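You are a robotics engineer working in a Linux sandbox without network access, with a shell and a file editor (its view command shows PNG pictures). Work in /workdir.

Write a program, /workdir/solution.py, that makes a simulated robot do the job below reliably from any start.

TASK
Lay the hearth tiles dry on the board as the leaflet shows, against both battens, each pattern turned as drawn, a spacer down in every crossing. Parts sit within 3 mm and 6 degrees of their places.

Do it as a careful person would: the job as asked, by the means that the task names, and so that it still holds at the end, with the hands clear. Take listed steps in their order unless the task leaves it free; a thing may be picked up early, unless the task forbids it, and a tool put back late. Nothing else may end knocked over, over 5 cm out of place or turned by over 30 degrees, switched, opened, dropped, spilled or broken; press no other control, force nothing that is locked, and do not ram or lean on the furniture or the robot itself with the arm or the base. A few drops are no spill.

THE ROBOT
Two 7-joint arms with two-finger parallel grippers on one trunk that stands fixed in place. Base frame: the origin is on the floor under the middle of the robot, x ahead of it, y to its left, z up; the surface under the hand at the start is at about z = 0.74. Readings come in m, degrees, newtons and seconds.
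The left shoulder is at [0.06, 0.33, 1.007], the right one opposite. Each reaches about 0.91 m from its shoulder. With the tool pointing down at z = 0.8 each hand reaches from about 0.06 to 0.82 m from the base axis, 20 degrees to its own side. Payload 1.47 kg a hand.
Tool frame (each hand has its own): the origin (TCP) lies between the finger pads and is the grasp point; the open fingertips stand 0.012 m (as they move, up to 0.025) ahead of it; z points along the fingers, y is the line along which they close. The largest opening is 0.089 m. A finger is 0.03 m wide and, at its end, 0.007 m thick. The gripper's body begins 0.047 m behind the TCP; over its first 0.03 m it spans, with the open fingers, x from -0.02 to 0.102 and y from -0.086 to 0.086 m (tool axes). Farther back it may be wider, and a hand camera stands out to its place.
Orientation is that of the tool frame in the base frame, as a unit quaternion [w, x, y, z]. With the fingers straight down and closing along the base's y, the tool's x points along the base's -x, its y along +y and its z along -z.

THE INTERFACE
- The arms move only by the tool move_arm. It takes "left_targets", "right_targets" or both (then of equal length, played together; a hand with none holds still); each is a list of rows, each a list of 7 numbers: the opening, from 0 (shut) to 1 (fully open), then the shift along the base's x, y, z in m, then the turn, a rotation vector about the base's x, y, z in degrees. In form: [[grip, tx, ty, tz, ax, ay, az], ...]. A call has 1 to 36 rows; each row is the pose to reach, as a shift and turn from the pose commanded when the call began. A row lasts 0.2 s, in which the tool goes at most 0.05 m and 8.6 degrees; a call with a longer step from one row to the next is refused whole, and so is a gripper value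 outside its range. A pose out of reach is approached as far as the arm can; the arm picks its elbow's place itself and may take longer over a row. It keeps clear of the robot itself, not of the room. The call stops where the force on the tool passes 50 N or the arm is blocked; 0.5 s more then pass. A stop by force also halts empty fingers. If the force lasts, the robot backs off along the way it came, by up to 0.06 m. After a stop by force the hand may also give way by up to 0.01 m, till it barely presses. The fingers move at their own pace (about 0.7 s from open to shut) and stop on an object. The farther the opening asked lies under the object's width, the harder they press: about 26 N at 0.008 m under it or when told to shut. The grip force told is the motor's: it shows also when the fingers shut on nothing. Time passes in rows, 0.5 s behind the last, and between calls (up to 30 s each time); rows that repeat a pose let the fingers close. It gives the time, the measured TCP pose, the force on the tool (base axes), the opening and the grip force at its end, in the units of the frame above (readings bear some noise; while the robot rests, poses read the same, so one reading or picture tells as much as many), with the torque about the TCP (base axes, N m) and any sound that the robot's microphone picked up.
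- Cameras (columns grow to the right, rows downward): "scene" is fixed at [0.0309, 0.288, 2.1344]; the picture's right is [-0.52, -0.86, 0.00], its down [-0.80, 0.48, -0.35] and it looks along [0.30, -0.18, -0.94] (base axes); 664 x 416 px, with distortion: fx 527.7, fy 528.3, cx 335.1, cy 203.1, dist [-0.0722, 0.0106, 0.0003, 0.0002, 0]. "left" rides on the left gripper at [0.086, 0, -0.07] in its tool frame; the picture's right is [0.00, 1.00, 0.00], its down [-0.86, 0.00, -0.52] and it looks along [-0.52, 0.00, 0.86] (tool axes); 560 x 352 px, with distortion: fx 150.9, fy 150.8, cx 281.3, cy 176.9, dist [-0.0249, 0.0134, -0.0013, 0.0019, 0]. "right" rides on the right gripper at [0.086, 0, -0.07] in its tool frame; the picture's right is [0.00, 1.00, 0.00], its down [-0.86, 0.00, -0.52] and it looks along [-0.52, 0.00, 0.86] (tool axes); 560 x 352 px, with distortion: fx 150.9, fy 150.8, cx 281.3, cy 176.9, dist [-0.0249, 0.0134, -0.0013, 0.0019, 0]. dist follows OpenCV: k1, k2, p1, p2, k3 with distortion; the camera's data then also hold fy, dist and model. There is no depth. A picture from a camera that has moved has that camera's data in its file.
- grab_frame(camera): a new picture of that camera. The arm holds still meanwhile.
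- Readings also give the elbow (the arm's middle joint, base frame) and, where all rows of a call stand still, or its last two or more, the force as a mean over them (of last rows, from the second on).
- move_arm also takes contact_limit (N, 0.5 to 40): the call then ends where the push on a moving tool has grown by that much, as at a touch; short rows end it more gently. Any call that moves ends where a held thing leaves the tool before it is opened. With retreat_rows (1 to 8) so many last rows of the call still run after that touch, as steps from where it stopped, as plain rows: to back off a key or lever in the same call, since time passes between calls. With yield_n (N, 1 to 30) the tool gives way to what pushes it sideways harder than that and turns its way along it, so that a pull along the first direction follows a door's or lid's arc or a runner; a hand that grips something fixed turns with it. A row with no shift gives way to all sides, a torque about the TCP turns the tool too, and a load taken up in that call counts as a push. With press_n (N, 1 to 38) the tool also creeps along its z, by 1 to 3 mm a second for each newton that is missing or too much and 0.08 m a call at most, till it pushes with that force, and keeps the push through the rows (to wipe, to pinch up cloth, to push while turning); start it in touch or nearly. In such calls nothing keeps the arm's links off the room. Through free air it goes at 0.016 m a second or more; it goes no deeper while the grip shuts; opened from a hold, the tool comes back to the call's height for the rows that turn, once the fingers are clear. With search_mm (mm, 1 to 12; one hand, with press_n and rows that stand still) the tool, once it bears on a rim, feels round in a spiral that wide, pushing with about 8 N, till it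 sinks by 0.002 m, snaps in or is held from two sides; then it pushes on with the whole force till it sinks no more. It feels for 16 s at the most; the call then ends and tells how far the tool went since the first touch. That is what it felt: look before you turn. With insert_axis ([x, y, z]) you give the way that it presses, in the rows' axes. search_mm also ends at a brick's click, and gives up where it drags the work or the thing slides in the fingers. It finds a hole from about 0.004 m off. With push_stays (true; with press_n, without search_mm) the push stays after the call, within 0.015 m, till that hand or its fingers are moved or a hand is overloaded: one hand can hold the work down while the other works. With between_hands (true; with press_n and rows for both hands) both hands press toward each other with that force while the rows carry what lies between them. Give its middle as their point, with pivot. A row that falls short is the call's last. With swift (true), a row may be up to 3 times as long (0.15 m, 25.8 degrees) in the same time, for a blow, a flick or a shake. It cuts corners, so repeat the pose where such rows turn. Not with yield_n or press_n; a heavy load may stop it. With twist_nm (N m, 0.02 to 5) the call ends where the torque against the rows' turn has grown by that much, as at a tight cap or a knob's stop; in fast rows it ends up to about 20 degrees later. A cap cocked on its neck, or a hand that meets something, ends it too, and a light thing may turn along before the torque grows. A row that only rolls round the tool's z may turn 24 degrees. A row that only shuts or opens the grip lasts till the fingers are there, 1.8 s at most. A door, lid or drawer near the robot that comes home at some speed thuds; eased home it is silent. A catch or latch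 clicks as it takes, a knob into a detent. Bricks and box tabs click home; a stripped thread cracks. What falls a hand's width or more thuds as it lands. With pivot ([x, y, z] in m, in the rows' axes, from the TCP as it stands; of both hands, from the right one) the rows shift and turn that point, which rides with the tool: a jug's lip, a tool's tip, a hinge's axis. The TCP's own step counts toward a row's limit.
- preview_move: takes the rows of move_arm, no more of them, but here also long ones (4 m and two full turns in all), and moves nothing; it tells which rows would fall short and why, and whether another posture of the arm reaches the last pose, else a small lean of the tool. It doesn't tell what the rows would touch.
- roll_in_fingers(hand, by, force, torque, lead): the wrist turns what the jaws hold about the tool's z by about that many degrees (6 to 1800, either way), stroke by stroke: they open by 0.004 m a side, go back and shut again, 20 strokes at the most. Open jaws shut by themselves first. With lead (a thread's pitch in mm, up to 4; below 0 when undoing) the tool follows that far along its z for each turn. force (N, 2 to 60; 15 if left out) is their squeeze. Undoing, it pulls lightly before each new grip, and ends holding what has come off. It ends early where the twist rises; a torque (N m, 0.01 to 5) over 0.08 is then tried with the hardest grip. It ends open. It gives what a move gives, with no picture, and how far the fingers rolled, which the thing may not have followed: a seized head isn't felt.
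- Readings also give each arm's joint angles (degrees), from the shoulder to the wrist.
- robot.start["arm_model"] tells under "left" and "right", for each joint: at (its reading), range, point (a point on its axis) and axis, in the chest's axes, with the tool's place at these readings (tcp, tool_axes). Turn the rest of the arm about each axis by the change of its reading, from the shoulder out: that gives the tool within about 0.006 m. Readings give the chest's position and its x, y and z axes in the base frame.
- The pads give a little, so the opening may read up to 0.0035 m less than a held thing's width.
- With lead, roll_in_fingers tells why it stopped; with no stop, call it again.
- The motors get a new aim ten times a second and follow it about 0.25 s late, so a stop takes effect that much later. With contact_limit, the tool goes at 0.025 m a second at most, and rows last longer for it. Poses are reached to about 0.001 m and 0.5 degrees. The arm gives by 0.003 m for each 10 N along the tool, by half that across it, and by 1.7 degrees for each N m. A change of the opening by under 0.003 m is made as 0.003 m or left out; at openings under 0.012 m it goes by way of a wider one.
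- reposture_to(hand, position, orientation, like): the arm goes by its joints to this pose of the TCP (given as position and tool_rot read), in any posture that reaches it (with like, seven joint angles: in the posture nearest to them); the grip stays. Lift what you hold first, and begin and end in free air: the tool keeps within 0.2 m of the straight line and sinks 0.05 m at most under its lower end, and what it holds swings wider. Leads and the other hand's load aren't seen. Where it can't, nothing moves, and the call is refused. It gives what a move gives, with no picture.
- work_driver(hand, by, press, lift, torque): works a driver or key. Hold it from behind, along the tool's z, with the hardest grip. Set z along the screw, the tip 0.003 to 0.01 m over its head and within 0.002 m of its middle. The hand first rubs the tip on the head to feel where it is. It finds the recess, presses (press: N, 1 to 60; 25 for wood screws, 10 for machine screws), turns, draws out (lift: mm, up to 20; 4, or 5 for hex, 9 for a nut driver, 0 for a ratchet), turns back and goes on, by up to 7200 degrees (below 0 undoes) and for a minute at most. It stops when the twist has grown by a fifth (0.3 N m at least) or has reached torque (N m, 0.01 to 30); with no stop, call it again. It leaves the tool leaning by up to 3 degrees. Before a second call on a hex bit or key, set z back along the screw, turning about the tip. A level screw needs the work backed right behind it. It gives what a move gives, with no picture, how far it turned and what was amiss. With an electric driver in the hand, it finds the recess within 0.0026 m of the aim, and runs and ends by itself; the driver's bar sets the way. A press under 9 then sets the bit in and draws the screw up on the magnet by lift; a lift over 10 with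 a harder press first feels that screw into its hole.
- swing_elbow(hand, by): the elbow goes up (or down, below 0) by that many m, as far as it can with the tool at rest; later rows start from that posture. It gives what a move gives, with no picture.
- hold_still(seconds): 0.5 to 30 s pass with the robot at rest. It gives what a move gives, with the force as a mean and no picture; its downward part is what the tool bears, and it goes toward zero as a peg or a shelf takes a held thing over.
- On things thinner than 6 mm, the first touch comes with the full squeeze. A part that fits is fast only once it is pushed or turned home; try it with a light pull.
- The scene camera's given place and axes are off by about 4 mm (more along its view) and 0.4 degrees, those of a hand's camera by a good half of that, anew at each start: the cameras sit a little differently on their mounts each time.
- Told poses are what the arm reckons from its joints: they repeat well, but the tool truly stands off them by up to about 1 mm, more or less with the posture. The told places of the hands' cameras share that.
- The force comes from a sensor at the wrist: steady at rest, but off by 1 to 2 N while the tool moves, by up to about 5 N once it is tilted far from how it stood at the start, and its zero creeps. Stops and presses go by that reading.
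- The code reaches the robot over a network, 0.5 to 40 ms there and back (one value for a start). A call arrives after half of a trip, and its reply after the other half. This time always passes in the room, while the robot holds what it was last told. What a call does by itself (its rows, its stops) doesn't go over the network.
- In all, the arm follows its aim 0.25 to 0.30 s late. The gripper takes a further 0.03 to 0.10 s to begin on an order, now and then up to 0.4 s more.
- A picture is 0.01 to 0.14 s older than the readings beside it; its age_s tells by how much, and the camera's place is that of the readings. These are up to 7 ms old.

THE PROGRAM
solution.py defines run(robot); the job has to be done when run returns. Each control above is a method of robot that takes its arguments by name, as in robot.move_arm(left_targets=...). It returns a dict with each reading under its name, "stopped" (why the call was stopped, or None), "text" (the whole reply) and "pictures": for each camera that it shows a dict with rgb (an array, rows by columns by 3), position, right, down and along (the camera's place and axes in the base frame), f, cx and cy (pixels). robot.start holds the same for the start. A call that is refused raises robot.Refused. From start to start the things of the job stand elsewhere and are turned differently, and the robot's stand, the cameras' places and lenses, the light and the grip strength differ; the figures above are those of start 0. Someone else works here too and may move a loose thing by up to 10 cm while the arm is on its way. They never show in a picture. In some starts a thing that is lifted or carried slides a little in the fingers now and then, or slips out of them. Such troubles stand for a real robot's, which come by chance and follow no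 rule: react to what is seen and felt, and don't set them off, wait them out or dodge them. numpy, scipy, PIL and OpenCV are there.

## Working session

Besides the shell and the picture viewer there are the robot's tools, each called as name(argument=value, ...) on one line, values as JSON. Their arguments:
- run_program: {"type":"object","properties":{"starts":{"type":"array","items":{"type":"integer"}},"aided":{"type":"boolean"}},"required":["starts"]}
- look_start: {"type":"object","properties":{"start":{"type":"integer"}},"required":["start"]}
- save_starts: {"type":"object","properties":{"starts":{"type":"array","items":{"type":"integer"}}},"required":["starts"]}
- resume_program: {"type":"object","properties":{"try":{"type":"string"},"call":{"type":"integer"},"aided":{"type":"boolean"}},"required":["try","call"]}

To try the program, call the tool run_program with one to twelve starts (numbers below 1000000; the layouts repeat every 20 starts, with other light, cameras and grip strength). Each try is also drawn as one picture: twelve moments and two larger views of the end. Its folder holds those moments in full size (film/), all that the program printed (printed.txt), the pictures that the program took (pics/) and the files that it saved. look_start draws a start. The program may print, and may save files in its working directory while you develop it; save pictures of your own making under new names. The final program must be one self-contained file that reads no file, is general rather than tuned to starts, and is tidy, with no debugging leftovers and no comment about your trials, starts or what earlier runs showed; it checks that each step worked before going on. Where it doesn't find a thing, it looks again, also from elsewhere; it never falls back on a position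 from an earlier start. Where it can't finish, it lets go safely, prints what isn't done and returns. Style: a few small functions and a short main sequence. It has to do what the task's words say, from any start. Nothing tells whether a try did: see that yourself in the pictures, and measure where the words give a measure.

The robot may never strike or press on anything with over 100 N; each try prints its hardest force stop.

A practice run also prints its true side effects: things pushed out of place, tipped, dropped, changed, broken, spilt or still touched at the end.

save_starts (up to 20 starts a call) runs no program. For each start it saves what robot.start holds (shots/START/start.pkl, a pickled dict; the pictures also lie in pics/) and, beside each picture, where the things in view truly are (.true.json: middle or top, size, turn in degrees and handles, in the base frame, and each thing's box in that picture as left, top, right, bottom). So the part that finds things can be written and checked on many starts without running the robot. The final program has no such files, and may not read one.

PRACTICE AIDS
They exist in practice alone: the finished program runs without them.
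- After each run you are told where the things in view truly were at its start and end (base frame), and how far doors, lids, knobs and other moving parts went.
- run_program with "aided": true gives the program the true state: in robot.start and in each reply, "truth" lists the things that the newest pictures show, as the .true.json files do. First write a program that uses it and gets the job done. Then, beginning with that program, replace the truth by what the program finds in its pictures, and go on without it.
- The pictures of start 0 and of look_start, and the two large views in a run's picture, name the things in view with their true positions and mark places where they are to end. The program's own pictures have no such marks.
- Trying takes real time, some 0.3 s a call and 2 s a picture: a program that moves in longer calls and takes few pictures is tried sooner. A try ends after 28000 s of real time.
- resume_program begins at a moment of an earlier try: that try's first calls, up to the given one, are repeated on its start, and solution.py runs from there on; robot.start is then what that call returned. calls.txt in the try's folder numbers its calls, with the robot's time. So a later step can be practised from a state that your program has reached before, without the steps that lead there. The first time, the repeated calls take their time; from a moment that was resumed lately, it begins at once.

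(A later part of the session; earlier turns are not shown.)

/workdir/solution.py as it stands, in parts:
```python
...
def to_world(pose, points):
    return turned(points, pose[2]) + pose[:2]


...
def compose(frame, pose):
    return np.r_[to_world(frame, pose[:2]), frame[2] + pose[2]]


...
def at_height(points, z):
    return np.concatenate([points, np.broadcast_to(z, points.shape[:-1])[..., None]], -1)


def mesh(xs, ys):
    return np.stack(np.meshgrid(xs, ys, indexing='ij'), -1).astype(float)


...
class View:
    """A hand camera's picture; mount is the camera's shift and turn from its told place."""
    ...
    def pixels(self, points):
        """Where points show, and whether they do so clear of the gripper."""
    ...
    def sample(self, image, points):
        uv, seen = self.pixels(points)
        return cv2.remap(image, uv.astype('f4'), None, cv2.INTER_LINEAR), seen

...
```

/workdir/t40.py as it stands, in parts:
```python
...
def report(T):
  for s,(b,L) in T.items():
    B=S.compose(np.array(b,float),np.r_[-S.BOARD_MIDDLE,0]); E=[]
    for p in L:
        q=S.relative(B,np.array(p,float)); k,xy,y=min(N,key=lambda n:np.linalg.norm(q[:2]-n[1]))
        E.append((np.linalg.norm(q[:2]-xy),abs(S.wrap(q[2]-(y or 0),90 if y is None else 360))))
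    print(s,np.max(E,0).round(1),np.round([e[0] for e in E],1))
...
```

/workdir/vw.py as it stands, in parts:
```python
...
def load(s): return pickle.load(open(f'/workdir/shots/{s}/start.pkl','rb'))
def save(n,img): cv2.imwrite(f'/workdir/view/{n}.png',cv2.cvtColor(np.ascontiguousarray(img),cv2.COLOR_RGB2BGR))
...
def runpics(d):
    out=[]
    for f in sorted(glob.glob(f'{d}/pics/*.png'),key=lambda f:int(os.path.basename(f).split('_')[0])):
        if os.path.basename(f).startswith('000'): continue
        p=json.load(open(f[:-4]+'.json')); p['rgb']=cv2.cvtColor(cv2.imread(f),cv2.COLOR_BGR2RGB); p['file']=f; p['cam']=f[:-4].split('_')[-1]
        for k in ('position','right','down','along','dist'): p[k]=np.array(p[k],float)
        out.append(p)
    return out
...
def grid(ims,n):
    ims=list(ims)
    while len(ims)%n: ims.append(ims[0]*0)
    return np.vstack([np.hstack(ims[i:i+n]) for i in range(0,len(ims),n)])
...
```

run_program(starts=[115,116,117,118,119,120])

```text
start 115: the program ran to its end; ended at 1335 s after 684 calls; force stops 0; side effects: none; picture: runs/073_start115/film.png
truly, at the start (base frame, m): tile layout board middle [0.564, -0.006, 0.75], turned -92.0 degrees; black and red corner tile middle [0.63, 0.373, 0.745], turned 14.0 degrees; plain red tile middle [0.437, 0.178, 0.745], turned 31.0 degrees; plain red tile middle [0.523, -0.294, 0.745], turned 154.0 degrees; black and red corner tile middle [0.462, -0.202, 0.745], turned -10.0 degrees; beige star tile middle [0.749, -0.292, 0.745], turned -14.0 degrees; blue half rosette tile middle [0.691, 0.18, 0.745], turned -111.0 degrees; blue half rosette tile middle [0.571, -0.189, 0.745], turned 162.0 degrees; beige star tile middle [0.46, 0.275, 0.745], turned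 -26.0 degrees; black and red corner tile middle [0.529, 0.173, 0.745], turned -88.0 degrees; plain red tile middle [0.595, 0.292, 0.745], turned 110.0 degrees; plain red tile middle [0.666, -0.305, 0.745], turned -4.0 degrees; black and red corner tile middle [0.654, -0.218, 0.745], turned 21.0 degrees; green tile spacer middle [0.415, 0.116, 0.753], turned 3.0 degrees; green tile spacer middle [0.41, -0.018, 0.753], turned -118.0 degrees; green tile spacer middle [0.344, 0.07, 0.753], turned 30.0 degrees
truly, at the end (base frame, m): tile layout board middle [0.565, -0.006, 0.75], turned -92.0 degrees; black and red corner tile middle [0.518, -0.089, 0.758], turned 89.0 degrees; plain red tile middle [0.631, 0.018, 0.758], turned -2.0 degrees; plain red tile middle [0.63, -0.037, 0.758], turned 178.0 degrees; black and red corner tile middle [0.522, 0.077, 0.758], turned -2.0 degrees; beige star tile middle [0.572, -0.089, 0.758], turned -2.0 degrees; blue half rosette tile middle [0.574, -0.034, 0.758], turned 87.0 degrees; blue half rosette tile middle [0.576, 0.021, 0.758], turned -92.0 degrees; beige star tile middle [0.579, 0.075, 0.758], turned -2.0 degrees; black and red corner tile middle [0.633, 0.073, 0.758], turned -92.0 degrees; plain red tile middle [0.521, 0.022, 0.758], turned 89.0 degrees; plain red tile middle [0.519, -0.032, 0.758], turned -2.0 degrees; black and red corner tile middle [0.628, -0.092, 0.758], turned 178.0 degrees; green tile spacer middle [0.605, 0.047, 0.768], turned -2.0 degrees; green tile spacer middle [0.603, -0.008, 0.768], turned -92.0 degrees; green tile spacer middle [0.548, -0.006, 0.768], turned -1.0 degrees

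start 116: the program ran to its end; ended at 1278 s after 663 calls; force stops 0; side effects: none; picture: runs/073_start116/film.png
truly, at the start (base frame, m): tile layout board middle [0.635, 0.052, 0.75], turned -91.0 degrees; black and red corner tile middle [0.587, 0.414, 0.745], turned -73.0 degrees; plain red tile middle [0.524, 0.236, 0.745], turned 0.0 degrees; plain red tile middle [0.534, -0.254, 0.745], turned -51.0 degrees; black and red corner tile middle [0.54, -0.168, 0.745], turned 4.0 degrees; beige star tile middle [0.742, -0.222, 0.745], turned 173.0 degrees; blue half rosette tile middle [0.725, 0.269, 0.745], turned 117.0 degrees; blue half rosette tile middle [0.621, -0.146, 0.745], turned -2.0 degrees; beige star tile middle [0.497, 0.324, 0.745], turned 122.0 degrees; black and red corner tile middle [0.611, 0.255, 0.745], turned -131.0 degrees; plain red tile middle [0.717, 0.408, 0.745], turned -63.0 degrees; plain red tile middle [0.618, -0.237, 0.745], turned -76.0 degrees; black and red corner tile middle [0.721, -0.123, 0.745], turned -3.0 degrees; green tile spacer middle [0.391, 0.101, 0.753], turned 57.0 degrees; green tile spacer middle [0.4, 0.057, 0.753], turned -98.0 degrees; green tile spacer middle [0.466, 0.041, 0.753], turned -78.0 degrees
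truly, at the end (base frame, m): tile layout board middle [0.635, 0.052, 0.75], turned -91.0 degrees; black and red corner tile middle [0.593, 0.135, 0.758], turned -1.0 degrees; plain red tile middle [0.702, 0.077, 0.758], turned -1.0 degrees; plain red tile middle [0.59, 0.026, 0.758], turned -1.0 degrees; black and red corner tile middle [0.699, -0.034, 0.758], turned 179.0 degrees; beige star tile middle [0.644, -0.031, 0.758], turned 178.0 degrees; blue half rosette tile middle [0.648, 0.079, 0.758], turned -92.0 degrees; blue half rosette tile middle [0.646, 0.024, 0.758], turned 88.0 degrees; beige star tile middle [0.649, 0.133, 0.758], turned 89.0 degrees; black and red corner tile middle [0.703, 0.132, 0.758], turned -91.0 degrees; plain red tile middle [0.701, 0.022, 0.758], turned -91.0 degrees; plain red tile middle [0.592, 0.08, 0.758], turned -91.0 degrees; black and red corner tile middle [0.589, -0.029, 0.758], turned 89.0 degrees; green tile spacer middle [0.619, 0.052, 0.768], turned 88.0 degrees; green tile spacer middle [0.621, 0.107, 0.768], turned -91.0 degrees; green tile spacer middle [0.675, 0.105, 0.768], turned -91.0 degrees

start 117: the program ran to its end; ended at 1520 s after 759 calls; force stops 0; side effects: none; picture: runs/073_start117/film.png
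truly, at the start (base frame, m): tile layout board middle [0.602, -0.008, 0.75], turned -94.0 degrees; black and red corner tile middle [0.624, 0.326, 0.745], turned 179.0 degrees; plain red tile middle [0.49, 0.195, 0.745], turned -140.0 degrees; plain red tile middle [0.474, -0.306, 0.745], turned 132.0 degrees; black and red corner tile middle [0.463, -0.209, 0.745], turned -2.0 degrees; beige star tile middle [0.811, -0.296, 0.745], turned -53.0 degrees; blue half rosette tile middle [0.687, 0.194, 0.745], turned 12.0 degrees; blue half rosette tile middle [0.573, -0.209, 0.745], turned 13.0 degrees; beige star tile middle [0.497, 0.286, 0.745], turned -79.0 degrees; black and red corner tile middle [0.577, 0.22, 0.745], turned -90.0 degrees; plain red tile middle [0.747, 0.348, 0.745], turned -93.0 degrees; plain red tile middle [0.701, -0.289, 0.745], turned -90.0 degrees; black and red corner tile middle [0.677, -0.212, 0.745], turned -15.0 degrees; green tile spacer middle [0.399, 0.187, 0.753], turned -44.0 degrees; green tile spacer middle [0.432, 0.088, 0.753], turned -111.0 degrees; green tile spacer middle [0.438, 0.038, 0.753], turned 73.0 degrees
truly, at the end (base frame, m): tile layout board middle [0.602, -0.008, 0.75], turned -94.0 degrees; black and red corner tile middle [0.551, -0.089, 0.758], turned 86.0 degrees; plain red tile middle [0.669, 0.013, 0.758], turned 176.0 degrees; plain red tile middle [0.559, 0.022, 0.758], turned 175.0 degrees; black and red corner tile middle [0.563, 0.077, 0.758], turned -5.0 degrees; beige star tile middle [0.606, -0.092, 0.758], turned -4.0 degrees; blue half rosette tile middle [0.614, 0.017, 0.758], turned -95.0 degrees; blue half rosette tile middle [0.61, -0.038, 0.758], turned 86.0 degrees; beige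 star tile middle [0.618, 0.072, 0.758], turned -95.0 degrees; black and red corner tile middle [0.674, 0.068, 0.758], turned -95.0 degrees; plain red tile middle [0.555, -0.034, 0.758], turned -94.0 degrees; plain red tile middle [0.665, -0.042, 0.758], turned -95.0 degrees; black and red corner tile middle [0.661, -0.098, 0.758], turned 176.0 degrees; green tile spacer middle [0.58, -0.063, 0.768], turned -95.0 degrees; green tile spacer middle [0.589, 0.047, 0.768], turned -95.0 degrees; green tile spacer middle [0.643, 0.043, 0.768], turned 86.0 degrees

start 118: the program ran to its end; ended at 1377 s after 677 calls; force stops 0; side effects: none; picture: runs/073_start118/film.png
truly, at the start (base frame, m): tile layout board middle [0.458, -0.01, 0.75], turned -89.0 degrees; black and red corner tile middle [0.572, 0.274, 0.745], turned -129.0 degrees; plain red tile middle [0.295, 0.203, 0.745], turned -173.0 degrees; plain red tile middle [0.377, -0.304, 0.745], turned 178.0 degrees; black and red corner tile middle [0.347, -0.195, 0.745], turned -18.0 degrees; beige star tile middle [0.635, -0.271, 0.745], turned -133.0 degrees; blue half rosette tile middle [0.574, 0.183, 0.745], turned -79.0 degrees; blue half rosette tile middle [0.448, -0.213, 0.745], turned 93.0 degrees; beige star tile middle [0.461, 0.288, 0.745], turned 10.0 degrees; black and red corner tile middle [0.472, 0.204, 0.745], turned -75.0 degrees; plain red tile middle [0.598, 0.377, 0.745], turned -120.0 degrees; plain red tile middle [0.501, -0.307, 0.745], turned -93.0 degrees; black and red corner tile middle [0.54, -0.205, 0.745], turned -2.0 degrees; green tile spacer middle [0.252, 0.09, 0.753], turned -88.0 degrees; green tile spacer middle [0.295, 0.14, 0.753],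 turned -104.0 degrees; green tile spacer middle [0.294, 0.052, 0.753], turned -125.0 degrees
truly, at the end (base frame, m): tile layout board middle [0.458, -0.01, 0.75], turned -89.0 degrees; black and red corner tile middle [0.415, -0.095, 0.758], turned 91.0 degrees; plain red tile middle [0.524, 0.017, 0.758], turned -179.0 degrees; plain red tile middle [0.415, 0.016, 0.758], turned -180.0 degrees; black and red corner tile middle [0.414, 0.071, 0.758], turned 1.0 degrees; beige star tile middle [0.471, -0.094, 0.758], turned -89.0 degrees; blue half rosette tile middle [0.47, 0.016, 0.758], turned -89.0 degrees; blue half rosette tile middle [0.47, -0.039, 0.758], turned 91.0 degrees; beige star tile middle [0.469, 0.071, 0.758], turned 1.0 degrees; black and red corner tile middle [0.523, 0.073, 0.758], turned -89.0 degrees; plain red tile middle [0.415, -0.04, 0.758], turned -179.0 degrees; plain red tile middle [0.525, -0.039, 0.758], turned -89.0 degrees; black and red corner tile middle [0.526, -0.094, 0.758], turned -179.0 degrees; green tile spacer middle [0.443, -0.068, 0.768], turned -89.0 degrees; green tile spacer middle [0.442, 0.044, 0.768], turned -89.0 degrees; green tile spacer middle [0.497, 0.044, 0.768], turned -89.0 degrees

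start 119: the program ran to its end; ended at 1254 s after 637 calls; force stops 0; side effects: none; picture: runs/073_start119/film.png
truly, at the start (base frame, m): tile layout board middle [0.465, 0.09, 0.75], turned -90.0 degrees; black and red corner tile middle [0.488, 0.408, 0.745], turned -15.0 degrees; plain red tile middle [0.381, 0.32, 0.745], turned 127.0 degrees; plain red tile middle [0.413, -0.213, 0.745], turned 26.0 degrees; black and red corner tile middle [0.37, -0.119, 0.745], turned 1.0 degrees; beige star tile middle [0.657, -0.196, 0.745], turned 110.0 degrees; blue half rosette tile middle [0.584, 0.273, 0.745], turned -79.0 degrees; blue half rosette tile middle [0.462, -0.12, 0.745], turned -3.0 degrees; beige star tile middle [0.393, 0.412, 0.745], turned 134.0 degrees; black and red corner tile middle [0.467, 0.284, 0.745], turned -82.0 degrees; plain red tile middle [0.59, 0.356, 0.745], turned -61.0 degrees; plain red tile middle [0.56, -0.195, 0.745], turned 138.0 degrees; black and red corner tile middle [0.578, -0.096, 0.745], turned 7.0 degrees; green tile spacer middle [0.289, 0.246, 0.753], turned -58.0 degrees; green tile spacer middle [0.309, 0.19, 0.753], turned -81.0 degrees; green tile spacer middle [0.301, 0.054, 0.753], turned -33.0 degrees
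truly, at the end (base frame, m): tile layout board middle [0.465, 0.09, 0.75], turned -90.0 degrees; black and red corner tile middle [0.42, 0.172, 0.758], turned 0.0 degrees; plain red tile middle [0.531, 0.117, 0.758], turned 90.0 degrees; plain red tile middle [0.421, 0.062, 0.758], turned 90.0 degrees; black and red corner tile middle [0.421, 0.007, 0.758], turned 90.0 degrees; beige star tile middle [0.476, 0.007, 0.758], turned -180.0 degrees; blue half rosette tile middle [0.476, 0.062, 0.758], turned 90.0 degrees; blue half rosette tile middle [0.475, 0.117, 0.758], turned -90.0 degrees; beige star tile middle [0.476, 0.172, 0.758], turned 90.0 degrees; black and red corner tile middle [0.531, 0.172, 0.758], turned -90.0 degrees; plain red tile middle [0.42, 0.117, 0.758], turned -90.0 degrees; plain red tile middle [0.531, 0.062, 0.758], turned 180.0 degrees; black and red corner tile middle [0.531, 0.006, 0.758], turned 180.0 degrees; green tile spacer middle [0.448, 0.034, 0.768], turned -90.0 degrees; green tile spacer middle [0.503, 0.144, 0.768], turned -90.0 degrees; green tile spacer middle [0.503, 0.089, 0.768], turned 0.0 degrees

start 120: the program ran to its end; ended at 1357 s after 673 calls; force stops 0; side effects: none; picture: runs/073_start120/film.png
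truly, at the start (base frame, m): tile layout board middle [0.478, 0.046, 0.75], turned -90.0 degrees; black and red corner tile middle [0.523, 0.35, 0.745], turned -25.0 degrees; plain red tile middle [0.355, 0.251, 0.745], turned 1.0 degrees; plain red tile middle [0.357, -0.262, 0.745], turned 128.0 degrees; black and red corner tile middle [0.358, -0.132, 0.745], turned -82.0 degrees; beige star tile middle [0.586, -0.25, 0.745], turned -114.0 degrees; blue half rosette tile middle [0.566, 0.249, 0.745], turned -100.0 degrees; blue half rosette tile middle [0.458, -0.148, 0.745], turned -5.0 degrees; beige star tile middle [0.376, 0.376, 0.745], turned -93.0 degrees; black and red corner tile middle [0.446, 0.252, 0.745], turned -88.0 degrees; plain red tile middle [0.67, 0.333, 0.745], turned -31.0 degrees; plain red tile middle [0.482, -0.274, 0.745], turned -117.0 degrees; black and red corner tile middle [0.56, -0.167, 0.745], turned -2.0 degrees; green tile spacer middle [0.257, 0.23, 0.753], turned -125.0 degrees; green tile spacer middle [0.245, 0.181, 0.753], turned 20.0 degrees; green tile spacer middle [0.294, 0.109, 0.753], turned 68.0 degrees
truly, at the end (base frame, m): tile layout board middle [0.478, 0.046, 0.75], turned -90.0 degrees; black and red corner tile middle [0.432, 0.128, 0.758], turned 0.0 degrees; plain red tile middle [0.544, 0.072, 0.758], turned 0.0 degrees; plain red tile middle [0.432, 0.072, 0.758], turned -180.0 degrees; black and red corner tile middle [0.544, -0.037, 0.758], turned -180.0 degrees; beige star tile middle [0.488, -0.038, 0.758], turned -90.0 degrees; blue half rosette tile middle [0.488, 0.017, 0.758], turned 90.0 degrees; blue half rosette tile middle [0.488, 0.072, 0.758], turned -89.0 degrees; beige star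 tile middle [0.488, 0.128, 0.758], turned -90.0 degrees; black and red corner tile middle [0.543, 0.128, 0.758], turned -90.0 degrees; plain red tile middle [0.433, 0.017, 0.758], turned -90.0 degrees; plain red tile middle [0.544, 0.018, 0.758], turned -90.0 degrees; black and red corner tile middle [0.433, -0.038, 0.758], turned 90.0 degrees; green tile spacer middle [0.46, -0.01, 0.768], turned -180.0 degrees; green tile spacer middle [0.46, 0.099, 0.768], turned 0.0 degrees; green tile spacer middle [0.516, -0.01, 0.768], turned 90.0 degrees
```

```bash
cd /workdir && cp view/x.png view/c109.png; cat > t57.py <<'E'
from t40 import report
report({115:((565,-6,-92),[(518,-89,89),(631,18,-2),(630,-37,178),(522,77,-2),(572,-89,-2),(574,-34,87),(576,21,-92),(579,75,-2),(633,73,-92),(521,22,89),(519,-32,-2),(628,-92,178),(605,47,-2),(603,-8,-92),(548,-6,-1)]),
116:((635,52,-91),[(593,135,-1),(702,77,-1),(590,26,-1),(699,-34,179),(644,-31,178),(648,79,-92),(646,24,88),(649,133,89),(703,132,-91),(701,22,-91),(592,80,-91),(589,-29,89),(619,52,88),(621,107,-91),(675,105,-91)]),
117:((602,-8,-94),[(551,-89,86),(669,13,176),(559,22,175),(563,77,-5),(606,-92,-4),(614,17,-95),(610,-38,86),(618,72,-95),(674,68,-95),(555,-34,-94),(665,-42,-95),(661,-98,176),(580,-63,-95),(589,47,-95),(643,43,86)]),
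118:((458,-10,-89),[(415,-95,91),(524,17,-179),(415,16,-180),(414,71,1),(471,-94,-89),(470,16,-89),(470,-39,91),(469,71,1),(523,73,-89),(415,-40,-179),(525,-39,-89),(526,-94,-179),(443,-68,-89),(442,44,-89),(497,44,-89)]),
119:((465,90,-90),[(420,172,0),(531,117,90),(421,62,90),(421,7,90),(476,7,-180),(476,62,90),(475,117,-90),(476,172,90),(531,172,-90),(420,117,-90),(531,62,180),(531,6,180),(448,34,-90),(503,144,-90),(503,89,0)]),
120:((478,46,-90),[(432,128,0),(544,72,0),(432,72,-180),(544,-37,-180),(488,-38,-90),(488,17,90),(488,72,-89),(488,128,-90),(543,128,-90),(433,17,-90),(544,18,-90),(433,-38,90),(460,-10,-180),(460,99,0),(516,-10,90)])})
E
python t57.py; python t34.py 073 115:565,-6,-92 116:635,52,-91 117:602,-8,-94.4 118:458,-10,-89 119:465,90,-90 120:478,46,-90; cat t34.py; cat t44.py; cat t46.py; wc -c runs/073*/printed.txt
```

```text
115 [2. 1.] [1.6 1.1 0.7 2.  1.1 1.1 1.  0.6 1.  1.1 1.1 0.7 0.4 0.5 0.5]
116 [1.9 1. ] [0.6 1.  1.3 1.9 0.6 1.5 0.5 1.8 1.  1.  0.6 1.3 0.5 1.6 1. ]
117 [2.8 1. ] [1.8 1.5 1.  0.8 1.3 1.4 1.7 1.2 1.3 1.6 1.7 2.8 1.8 0.6 1.4]
118 [2.3 1. ] [1.3 1.2 1.5 1.4 1.3 1.9 1.3 1.9 0.5 1.3 2.2 2.2 2.3 1.5 1.9]
119 [1. 0.] [1.  0.  0.  0.  0.  0.  1.  0.  0.  1.  0.  1.  0.7 0.7 0.7]
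120 [2.2 1. ] [2.  1.  2.2 0.  1.4 1.4 1.4 1.  1.  1.4 0.  1.4 1.6 2.1 0.7]
115 ''
116 ''
117 ''
118 ''
119 ''
120 ''
"""python t34.py RUN start:x,y,yaw ... : the board as the last pictures of final-build tries show it"""
import sys
from vw import *
import solution as S
run=int(sys.argv[1]); ims=[]
for a in sys.argv[2:]:
    s,p=a.split(':'); mid=np.array(eval(p),float); d=f'runs/{run:03d}_start{s}'
    print(s,repr(open(d+'/printed.txt').read()))
    P=runpics(d)[-5:]; board=S.compose(mid,np.r_[-S.BOARD_MIDDLE,0])
    g=S.mesh(np.arange(-35,250,0.6),np.arange(35,-220,-0.6)); pts=S.at_height(S.to_world(board,g),763.)
    im=np.zeros(g.shape[:2]+(3,)); 
    best=max(P,key=lambda p:S.View(p,np.zeros(6)).pixels(pts)[1].mean())
    for p in P+[best]:
        v=S.View(p,np.zeros(6)); c,seen=v.sample(v.rgb,pts); im[seen]=c[seen]
    im=(im*150/np.percentile(im,90)).transpose(1,0,2).clip(0,255).astype('u1').copy(); cv2.putText(im,s,(4,18),0,0.7,(255,255,255),2); ims.append(im)
save('x',grid(ims,3))
import sys
from vw import *
import solution as S
d=sys.argv[1]; mid=np.array(eval(sys.argv[2]),float); at=np.array(eval(sys.argv[3]),float)
board=S.compose(mid,np.r_[-S.BOARD_MIDDLE,0])
P=runpics(d)[-22:]
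spot=S.to_world(board,at)
P=sorted(P,key=lambda p:np.linalg.norm(1000*np.array(p['position'][:2])-spot))[:3]
ims=[]
for p in P:
    v=S.View(p,np.zeros(6)); g=S.mesh(np.arange(-45,45,0.22),np.arange(45,-45,-0.22))+at
    c,seen=v.sample(v.rgb,S.at_height(S.to_world(board,g),775.))
    ims.append((c*190/np.percentile(c,95)).transpose(1,0,2).clip(0,255).astype('u1').copy())
save('x',grid(ims,3))
"""python t46.py DIR x,y,yaw n : the strips in the last n pictures that see them from near"""
import sys
from vw import *
import solution as S
d=sys.argv[1]; mid=np.array(eval(sys.argv[2]),float); n=int(sys.argv[3])
board=S.compose(mid,np.r_[-S.BOARD_MIDDLE,0])
P=runpics(d)[-n:]
ims=[]
for i,p in enumerate(P):
    v=S.View(p,np.zeros(6)); g=S.mesh(np.arange(-15,235,0.35),np.arange(-135,-200,-0.35))
    c,seen=v.sample(v.rgb,S.at_height(S.to_world(board,g),766.))
    im=(c*seen[...,None]*190/np.percentile(c,95)).transpose(1,0,2).clip(0,255).astype('u1').copy()
    cv2.putText(im,f'{i-n} {S.to_local(board,v.eye[:2]).round()}',(4,14),0,0.5,(255,255,255),1)
    ims.append(im)
save('x',grid(ims,2))
0 runs/073_start115/printed.txt
0 runs/073_start116/printed.txt
0 runs/073_start117/printed.txt
0 runs/073_start118/printed.txt
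0 runs/073_start119/printed.txt
0 runs/073_start120/printed.txt
0 total
```

View /workdir/view/c109.png

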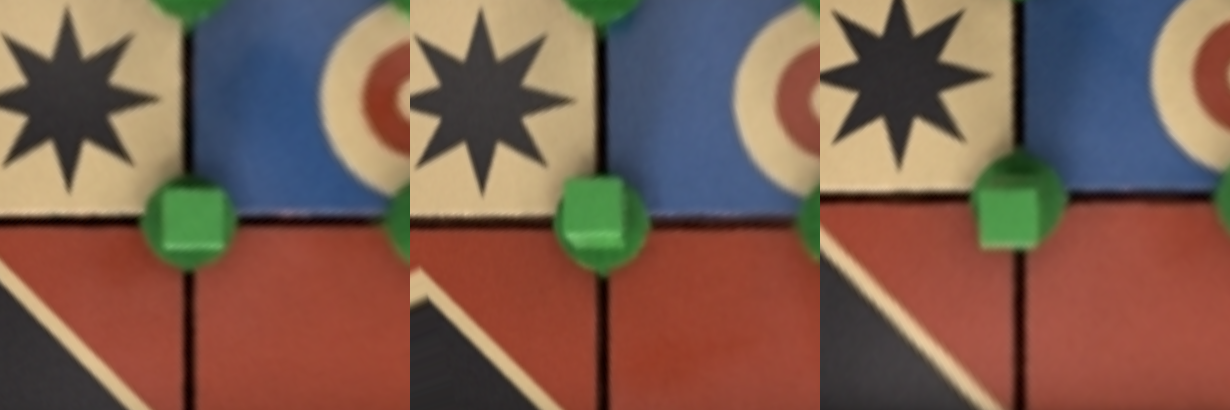

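View /workdir/view/x.png

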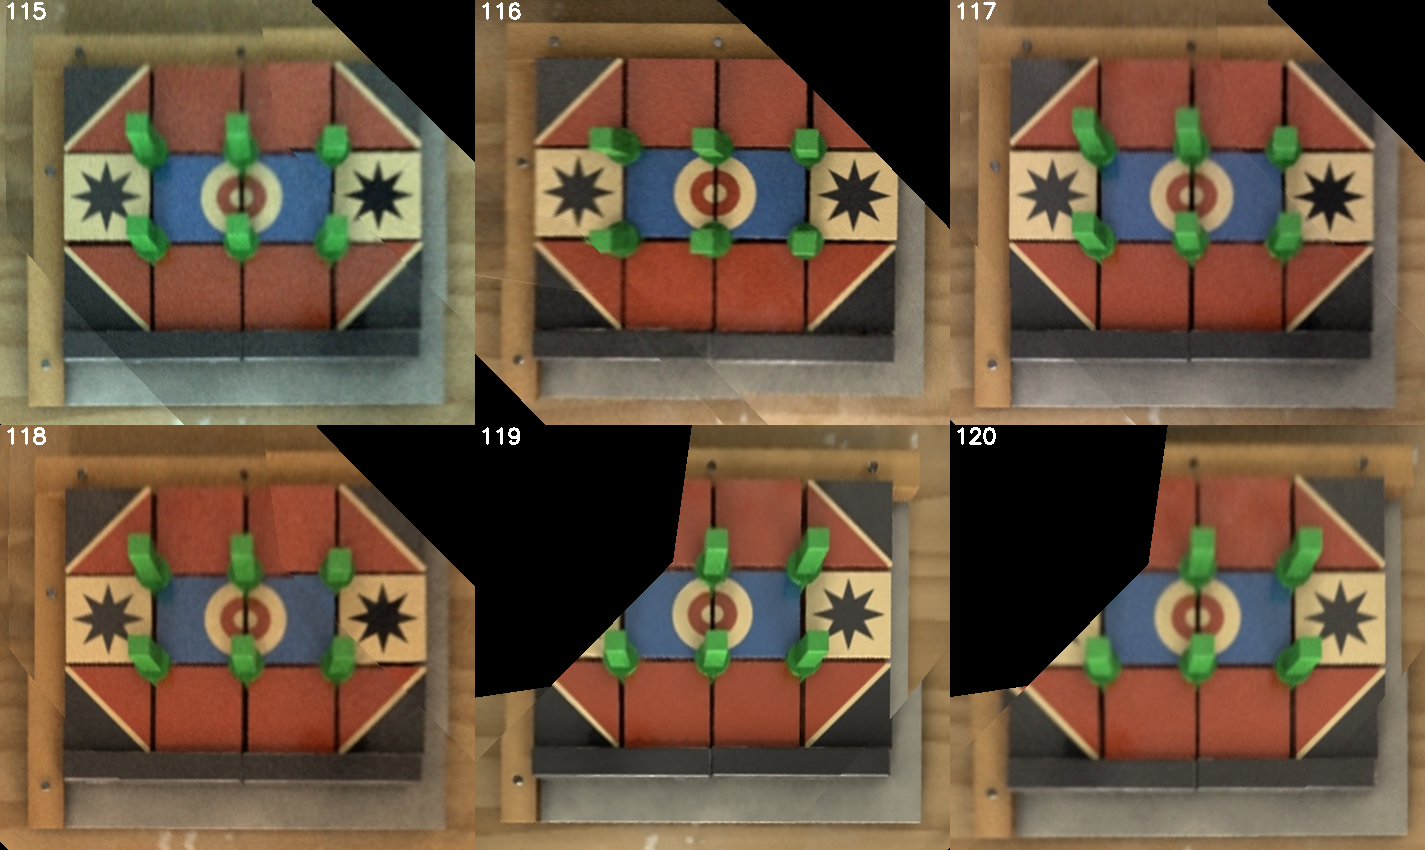

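```bash
cd /workdir && cat t40.py; cat > t58.py <<'E'
import sys
from vw import *
import solution as S
cases={'072_start111':(565,40,-90),'072_start113':(465,40,-90),'072_start114':(565,-60,-90),'073_start119':(465,90,-90),'073_start120':(478,46,-90),'073_start116':(635,52,-91)}
ims=[]
for d,mid in cases.items():
    board=S.compose(np.array(mid,float),np.r_[-S.BOARD_MIDDLE,0])
    P=runpics('runs/'+d)[-22:]
    g=S.mesh(np.arange(-35,250,0.6),np.arange(35,-220,-0.6)); pts=S.at_height(S.to_world(board,g),763.)
    cov=[S.View(p,np.zeros(6)).pixels(pts)[1].mean() for p in P]
    at=np.array([53.6,-53.6]) if '116' not in d else np.array([163,-53.6])
    spot=S.to_world(board,at)
    k=int(np.argmin([np.linalg.norm(1000*np.array(p['position'][:2])-spot) for p in P]))
    v=S.View(P[k],np.zeros(6)); c,seen=v.sample(v.rgb,pts); im=c*seen[...,None]
    im=(im*150/np.percentile(im,90)).transpose(1,0,2).clip(0,255).astype('u1').copy(); cv2.putText(im,f'{d[-3:]} pic {k-22}',(4,18),0,0.7,(255,255,255),2); ims.append(im)
save('x',grid(ims,3))
E
python t58.py; ls runs/073_start117 runs/073_start117/film
```

```text
"""Errors of the true end poses (board frame) from the nominal places."""
import numpy as np, solution as S
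T={84:((631,-31,-86),[(582,47,4),(586,-8,4),(699,-55,-86),(594,-118,93),(648,-113,94),(640,-4,-86),(645,-59,94),(637,51,-176),(692,54,-86),(589,-62,-86),(695,0,-176),(702,-110,-176),(666,25,-86),(615,-33,4),(611,22,-86)]),
85:((486,-124,-89),[(440,-42,1),(551,-95,1),(440,-97,91),(553,-206,-179),(498,-207,91),(496,-152,92),(495,-96,-89),(494,-41,-89),(550,-41,-89),(441,-153,2),(552,-150,91),(443,-209,91),(523,-69,-89),(525,-179,-179),(467,-69,1)]),
86:((481,37,-95),[(444,122,-5),(439,67,-95),(434,13,-95),(430,-43,85),(484,-48,175),(494,62,-95),(489,8,85),(499,117,-5),(554,112,-95),(549,57,85),(544,3,-95),(539,-52,175),(459,-18,-95),(469,92,-5),(524,87,-5)]),
87:((549,-113,-91),[(503,-195,90),(504,-84,-1),(615,-86,-91),(505,-30,-1),(558,-197,-1),(558,-141,90),(560,-85,-91),(561,-31,-91),(616,-32,-91),(503,-140,-90),(614,-142,179),(614,-197,179),(588,-59,-91),(533,-58,-91),(531,-112,-91)]),
88:((615,90,-90),[(570,172,0),(681,116,180),(570,116,0),(681,6,-180),(625,5,0),(625,116,-90),(625,61,90),(625,171,90),(681,171,-90),(569,61,0),(681,60,0),(570,6,90),(597,34,-90),(653,143,-90),(598,143,90)]),
89:((464,90,-86),[(415,169,4),(528,121,-86),(418,113,4),(536,11,-176),(481,8,94),(477,62,94),(473,117,-86),(470,172,4),(422,59,-86),(532,67,-86),(426,4,94),(452,33,-85),(503,92,-86),(448,88,4),(444,142,-176)])}
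N=[('t',(26+55*c,-26-55*r),y) for r,row in enumerate([(0,None,None,-90),(None,0,180,None),(90,None,None,180)]) for c,y in enumerate(row)]+[('s',(55*c-1.5,1.5-55*r),None) for r in(1,2) for c in(1,2,3)]
def report(T):
  for s,(b,L) in T.items():
    B=S.compose(np.array(b,float),np.r_[-S.BOARD_MIDDLE,0]); E=[]
    for p in L:
        q=S.relative(B,np.array(p,float)); k,xy,y=min(N,key=lambda n:np.linalg.norm(q[:2]-n[1]))
        E.append((np.linalg.norm(q[:2]-xy),abs(S.wrap(q[2]-(y or 0),90 if y is None else 360))))
    print(s,np.max(E,0).round(1),np.round([e[0] for e in E],1))
if __name__=='__main__': report(T)
runs/073_start117:
calls.txt
film
film.png
pics
printed.txt
solution.py

runs/073_start117/film:
00_0s.png
01_49s.png
02_98s.png
03_142s.png
04_248s.png
05_345s.png
06_529s.png
07_731s.png
08_908s.png
09_1063s.png
10_1309s.png
11_1520s.png
```

View /workdir/view/x.png

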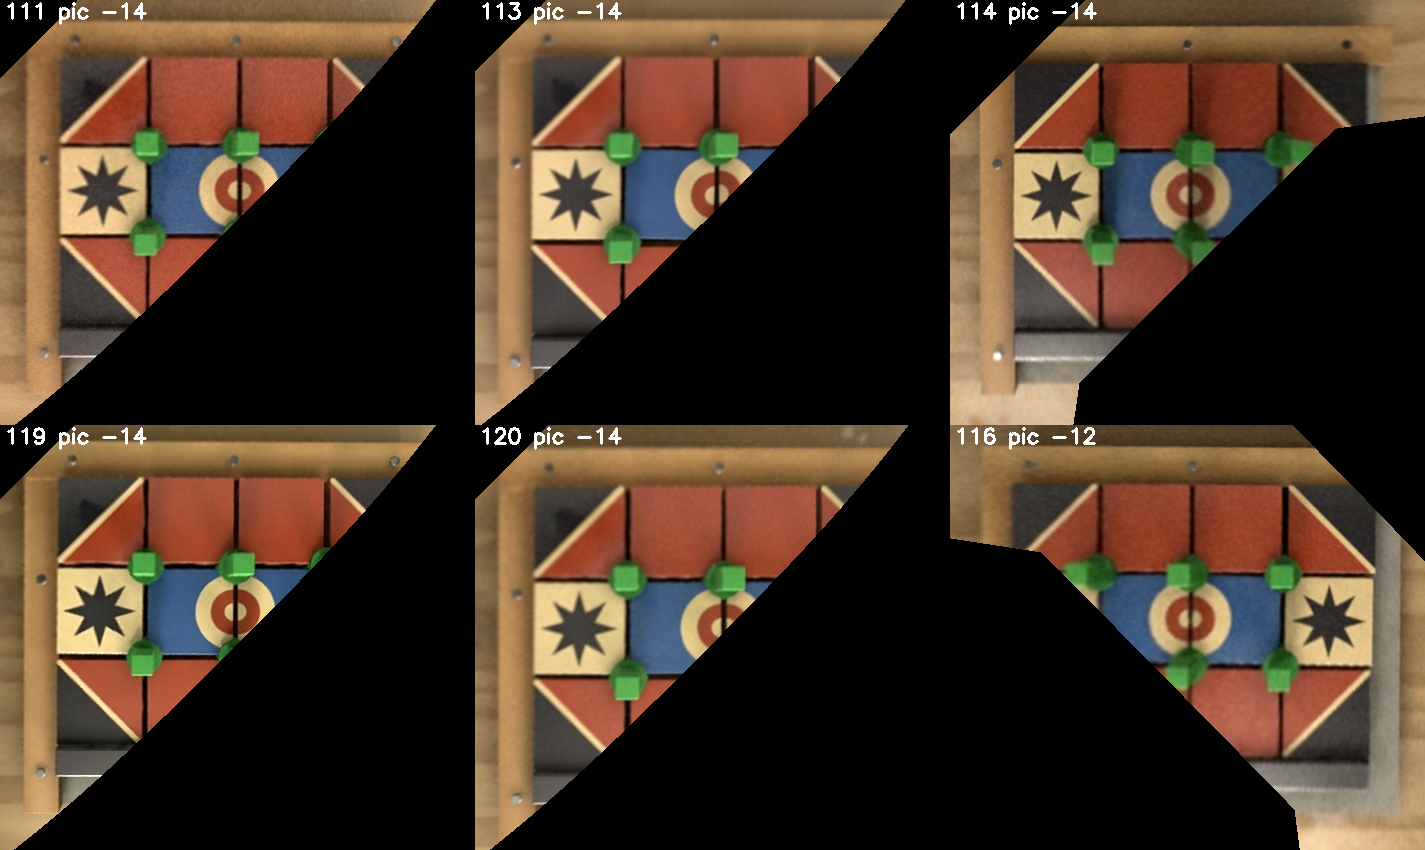

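View /workdir/runs/073_start117/film.png

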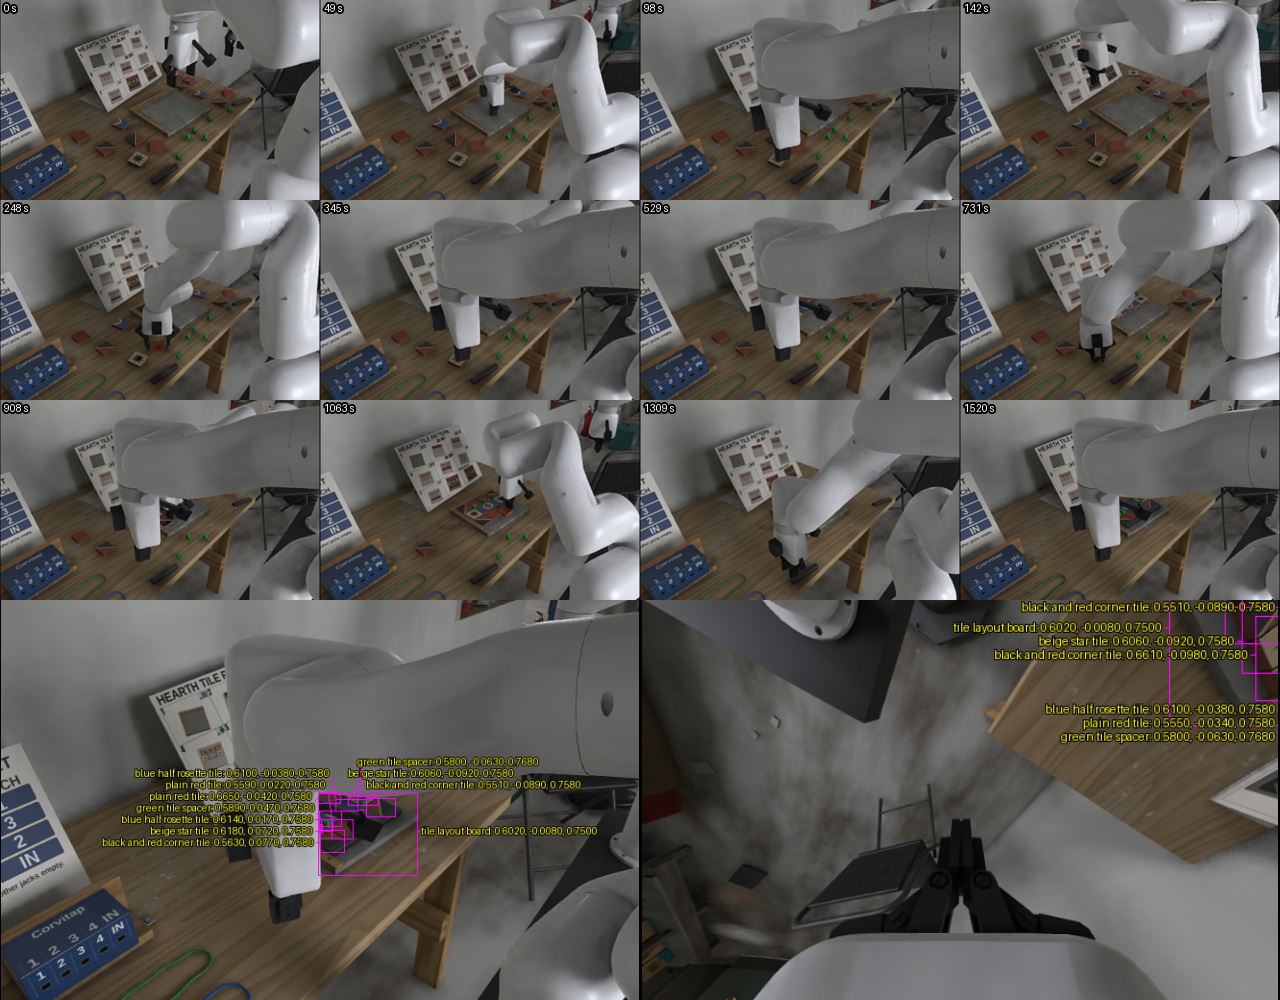

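save_starts(starts=[117])

```text
shots/117: start.pkl, pics/000_scene.true.json, pics/000_right.true.json, pics/000_left.true.json
```

```bash
cd /workdir && ls shots/117 shots/117/pics; python - <<'E'
import json,glob
for f in glob.glob('shots/117/pics/*scene*.true.json'):
    d=json.load(open(f)); print(str(d)[:700])
from t40 import report
L=[(551,-89,86),(669,13,176),(559,22,175),(563,77,-5),(606,-92,-4),(614,17,-95),(610,-38,86),(618,72,-95),(674,68,-95),(555,-34,-94),(665,-42,-95),(661,-98,176),(580,-63,-95),(589,47,-95),(643,43,86)]
for y in(-93.5,-94,-94.25,-94.5): report({y:((602,-8,y),L)})
E
```

```text
shots/117:
pics
start.pkl

shots/117/pics:
000_left.json
000_left.png
000_left.true.json
000_right.json
000_right.png
000_right.true.json
000_scene.json
000_scene.png
000_scene.true.json
{'time_s': 0.0, 'things': [{'name': 'tile layout board', 'centre': [0.602, -0.008, 0.75], 'size': [0.26, 0.232, 0.02], 'yaw': -94.0, 'tilt': 0, 'foot_top_z': [0.74, 0.76], 'box': [267, 183, 433, 286]}, {'name': 'black and red corner tile', 'centre': [0.624, 0.326, 0.745], 'size': [0.052, 0.052, 0.011], 'yaw': 179.0, 'tilt': 0, 'foot_top_z': [0.74, 0.751], 'box': [196, 293, 240, 327]}, {'name': 'plain red tile', 'centre': [0.49, 0.195, 0.745], 'size': [0.052, 0.052, 0.011], 'yaw': -140.0, 'tilt': 0, 'foot_top_z': [0.74, 0.751], 'box': [311, 293, 342, 318]}, {'name': 'plain red tile', 'centre': [0.474, -0.306, 0.745], 'size': [0.052, 0.052, 0.011], 'yaw': 132.0, 'tilt': 0, 'foot_top_z': [0.74,
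-93.5 [3.6 1.5] [2.2 2.  0.8 0.5 2.  1.4 1.9 1.2 2.1 1.6 2.3 3.6 2.2 0.4 1.3]
-94 [2.8 1. ] [1.8 1.5 1.  0.8 1.3 1.4 1.7 1.2 1.3 1.6 1.7 2.8 1.8 0.6 1.4]
-94.25 [2.4 0.8] [1.8 1.3 1.1 1.2 0.9 1.5 1.5 1.4 0.9 1.7 1.4 2.4 1.7 0.8 1.5]
-94.5 [2.1 0.5] [1.8 1.2 1.3 1.6 0.6 1.5 1.4 1.7 0.6 1.8 1.1 2.1 1.5 1.  1.7]
```

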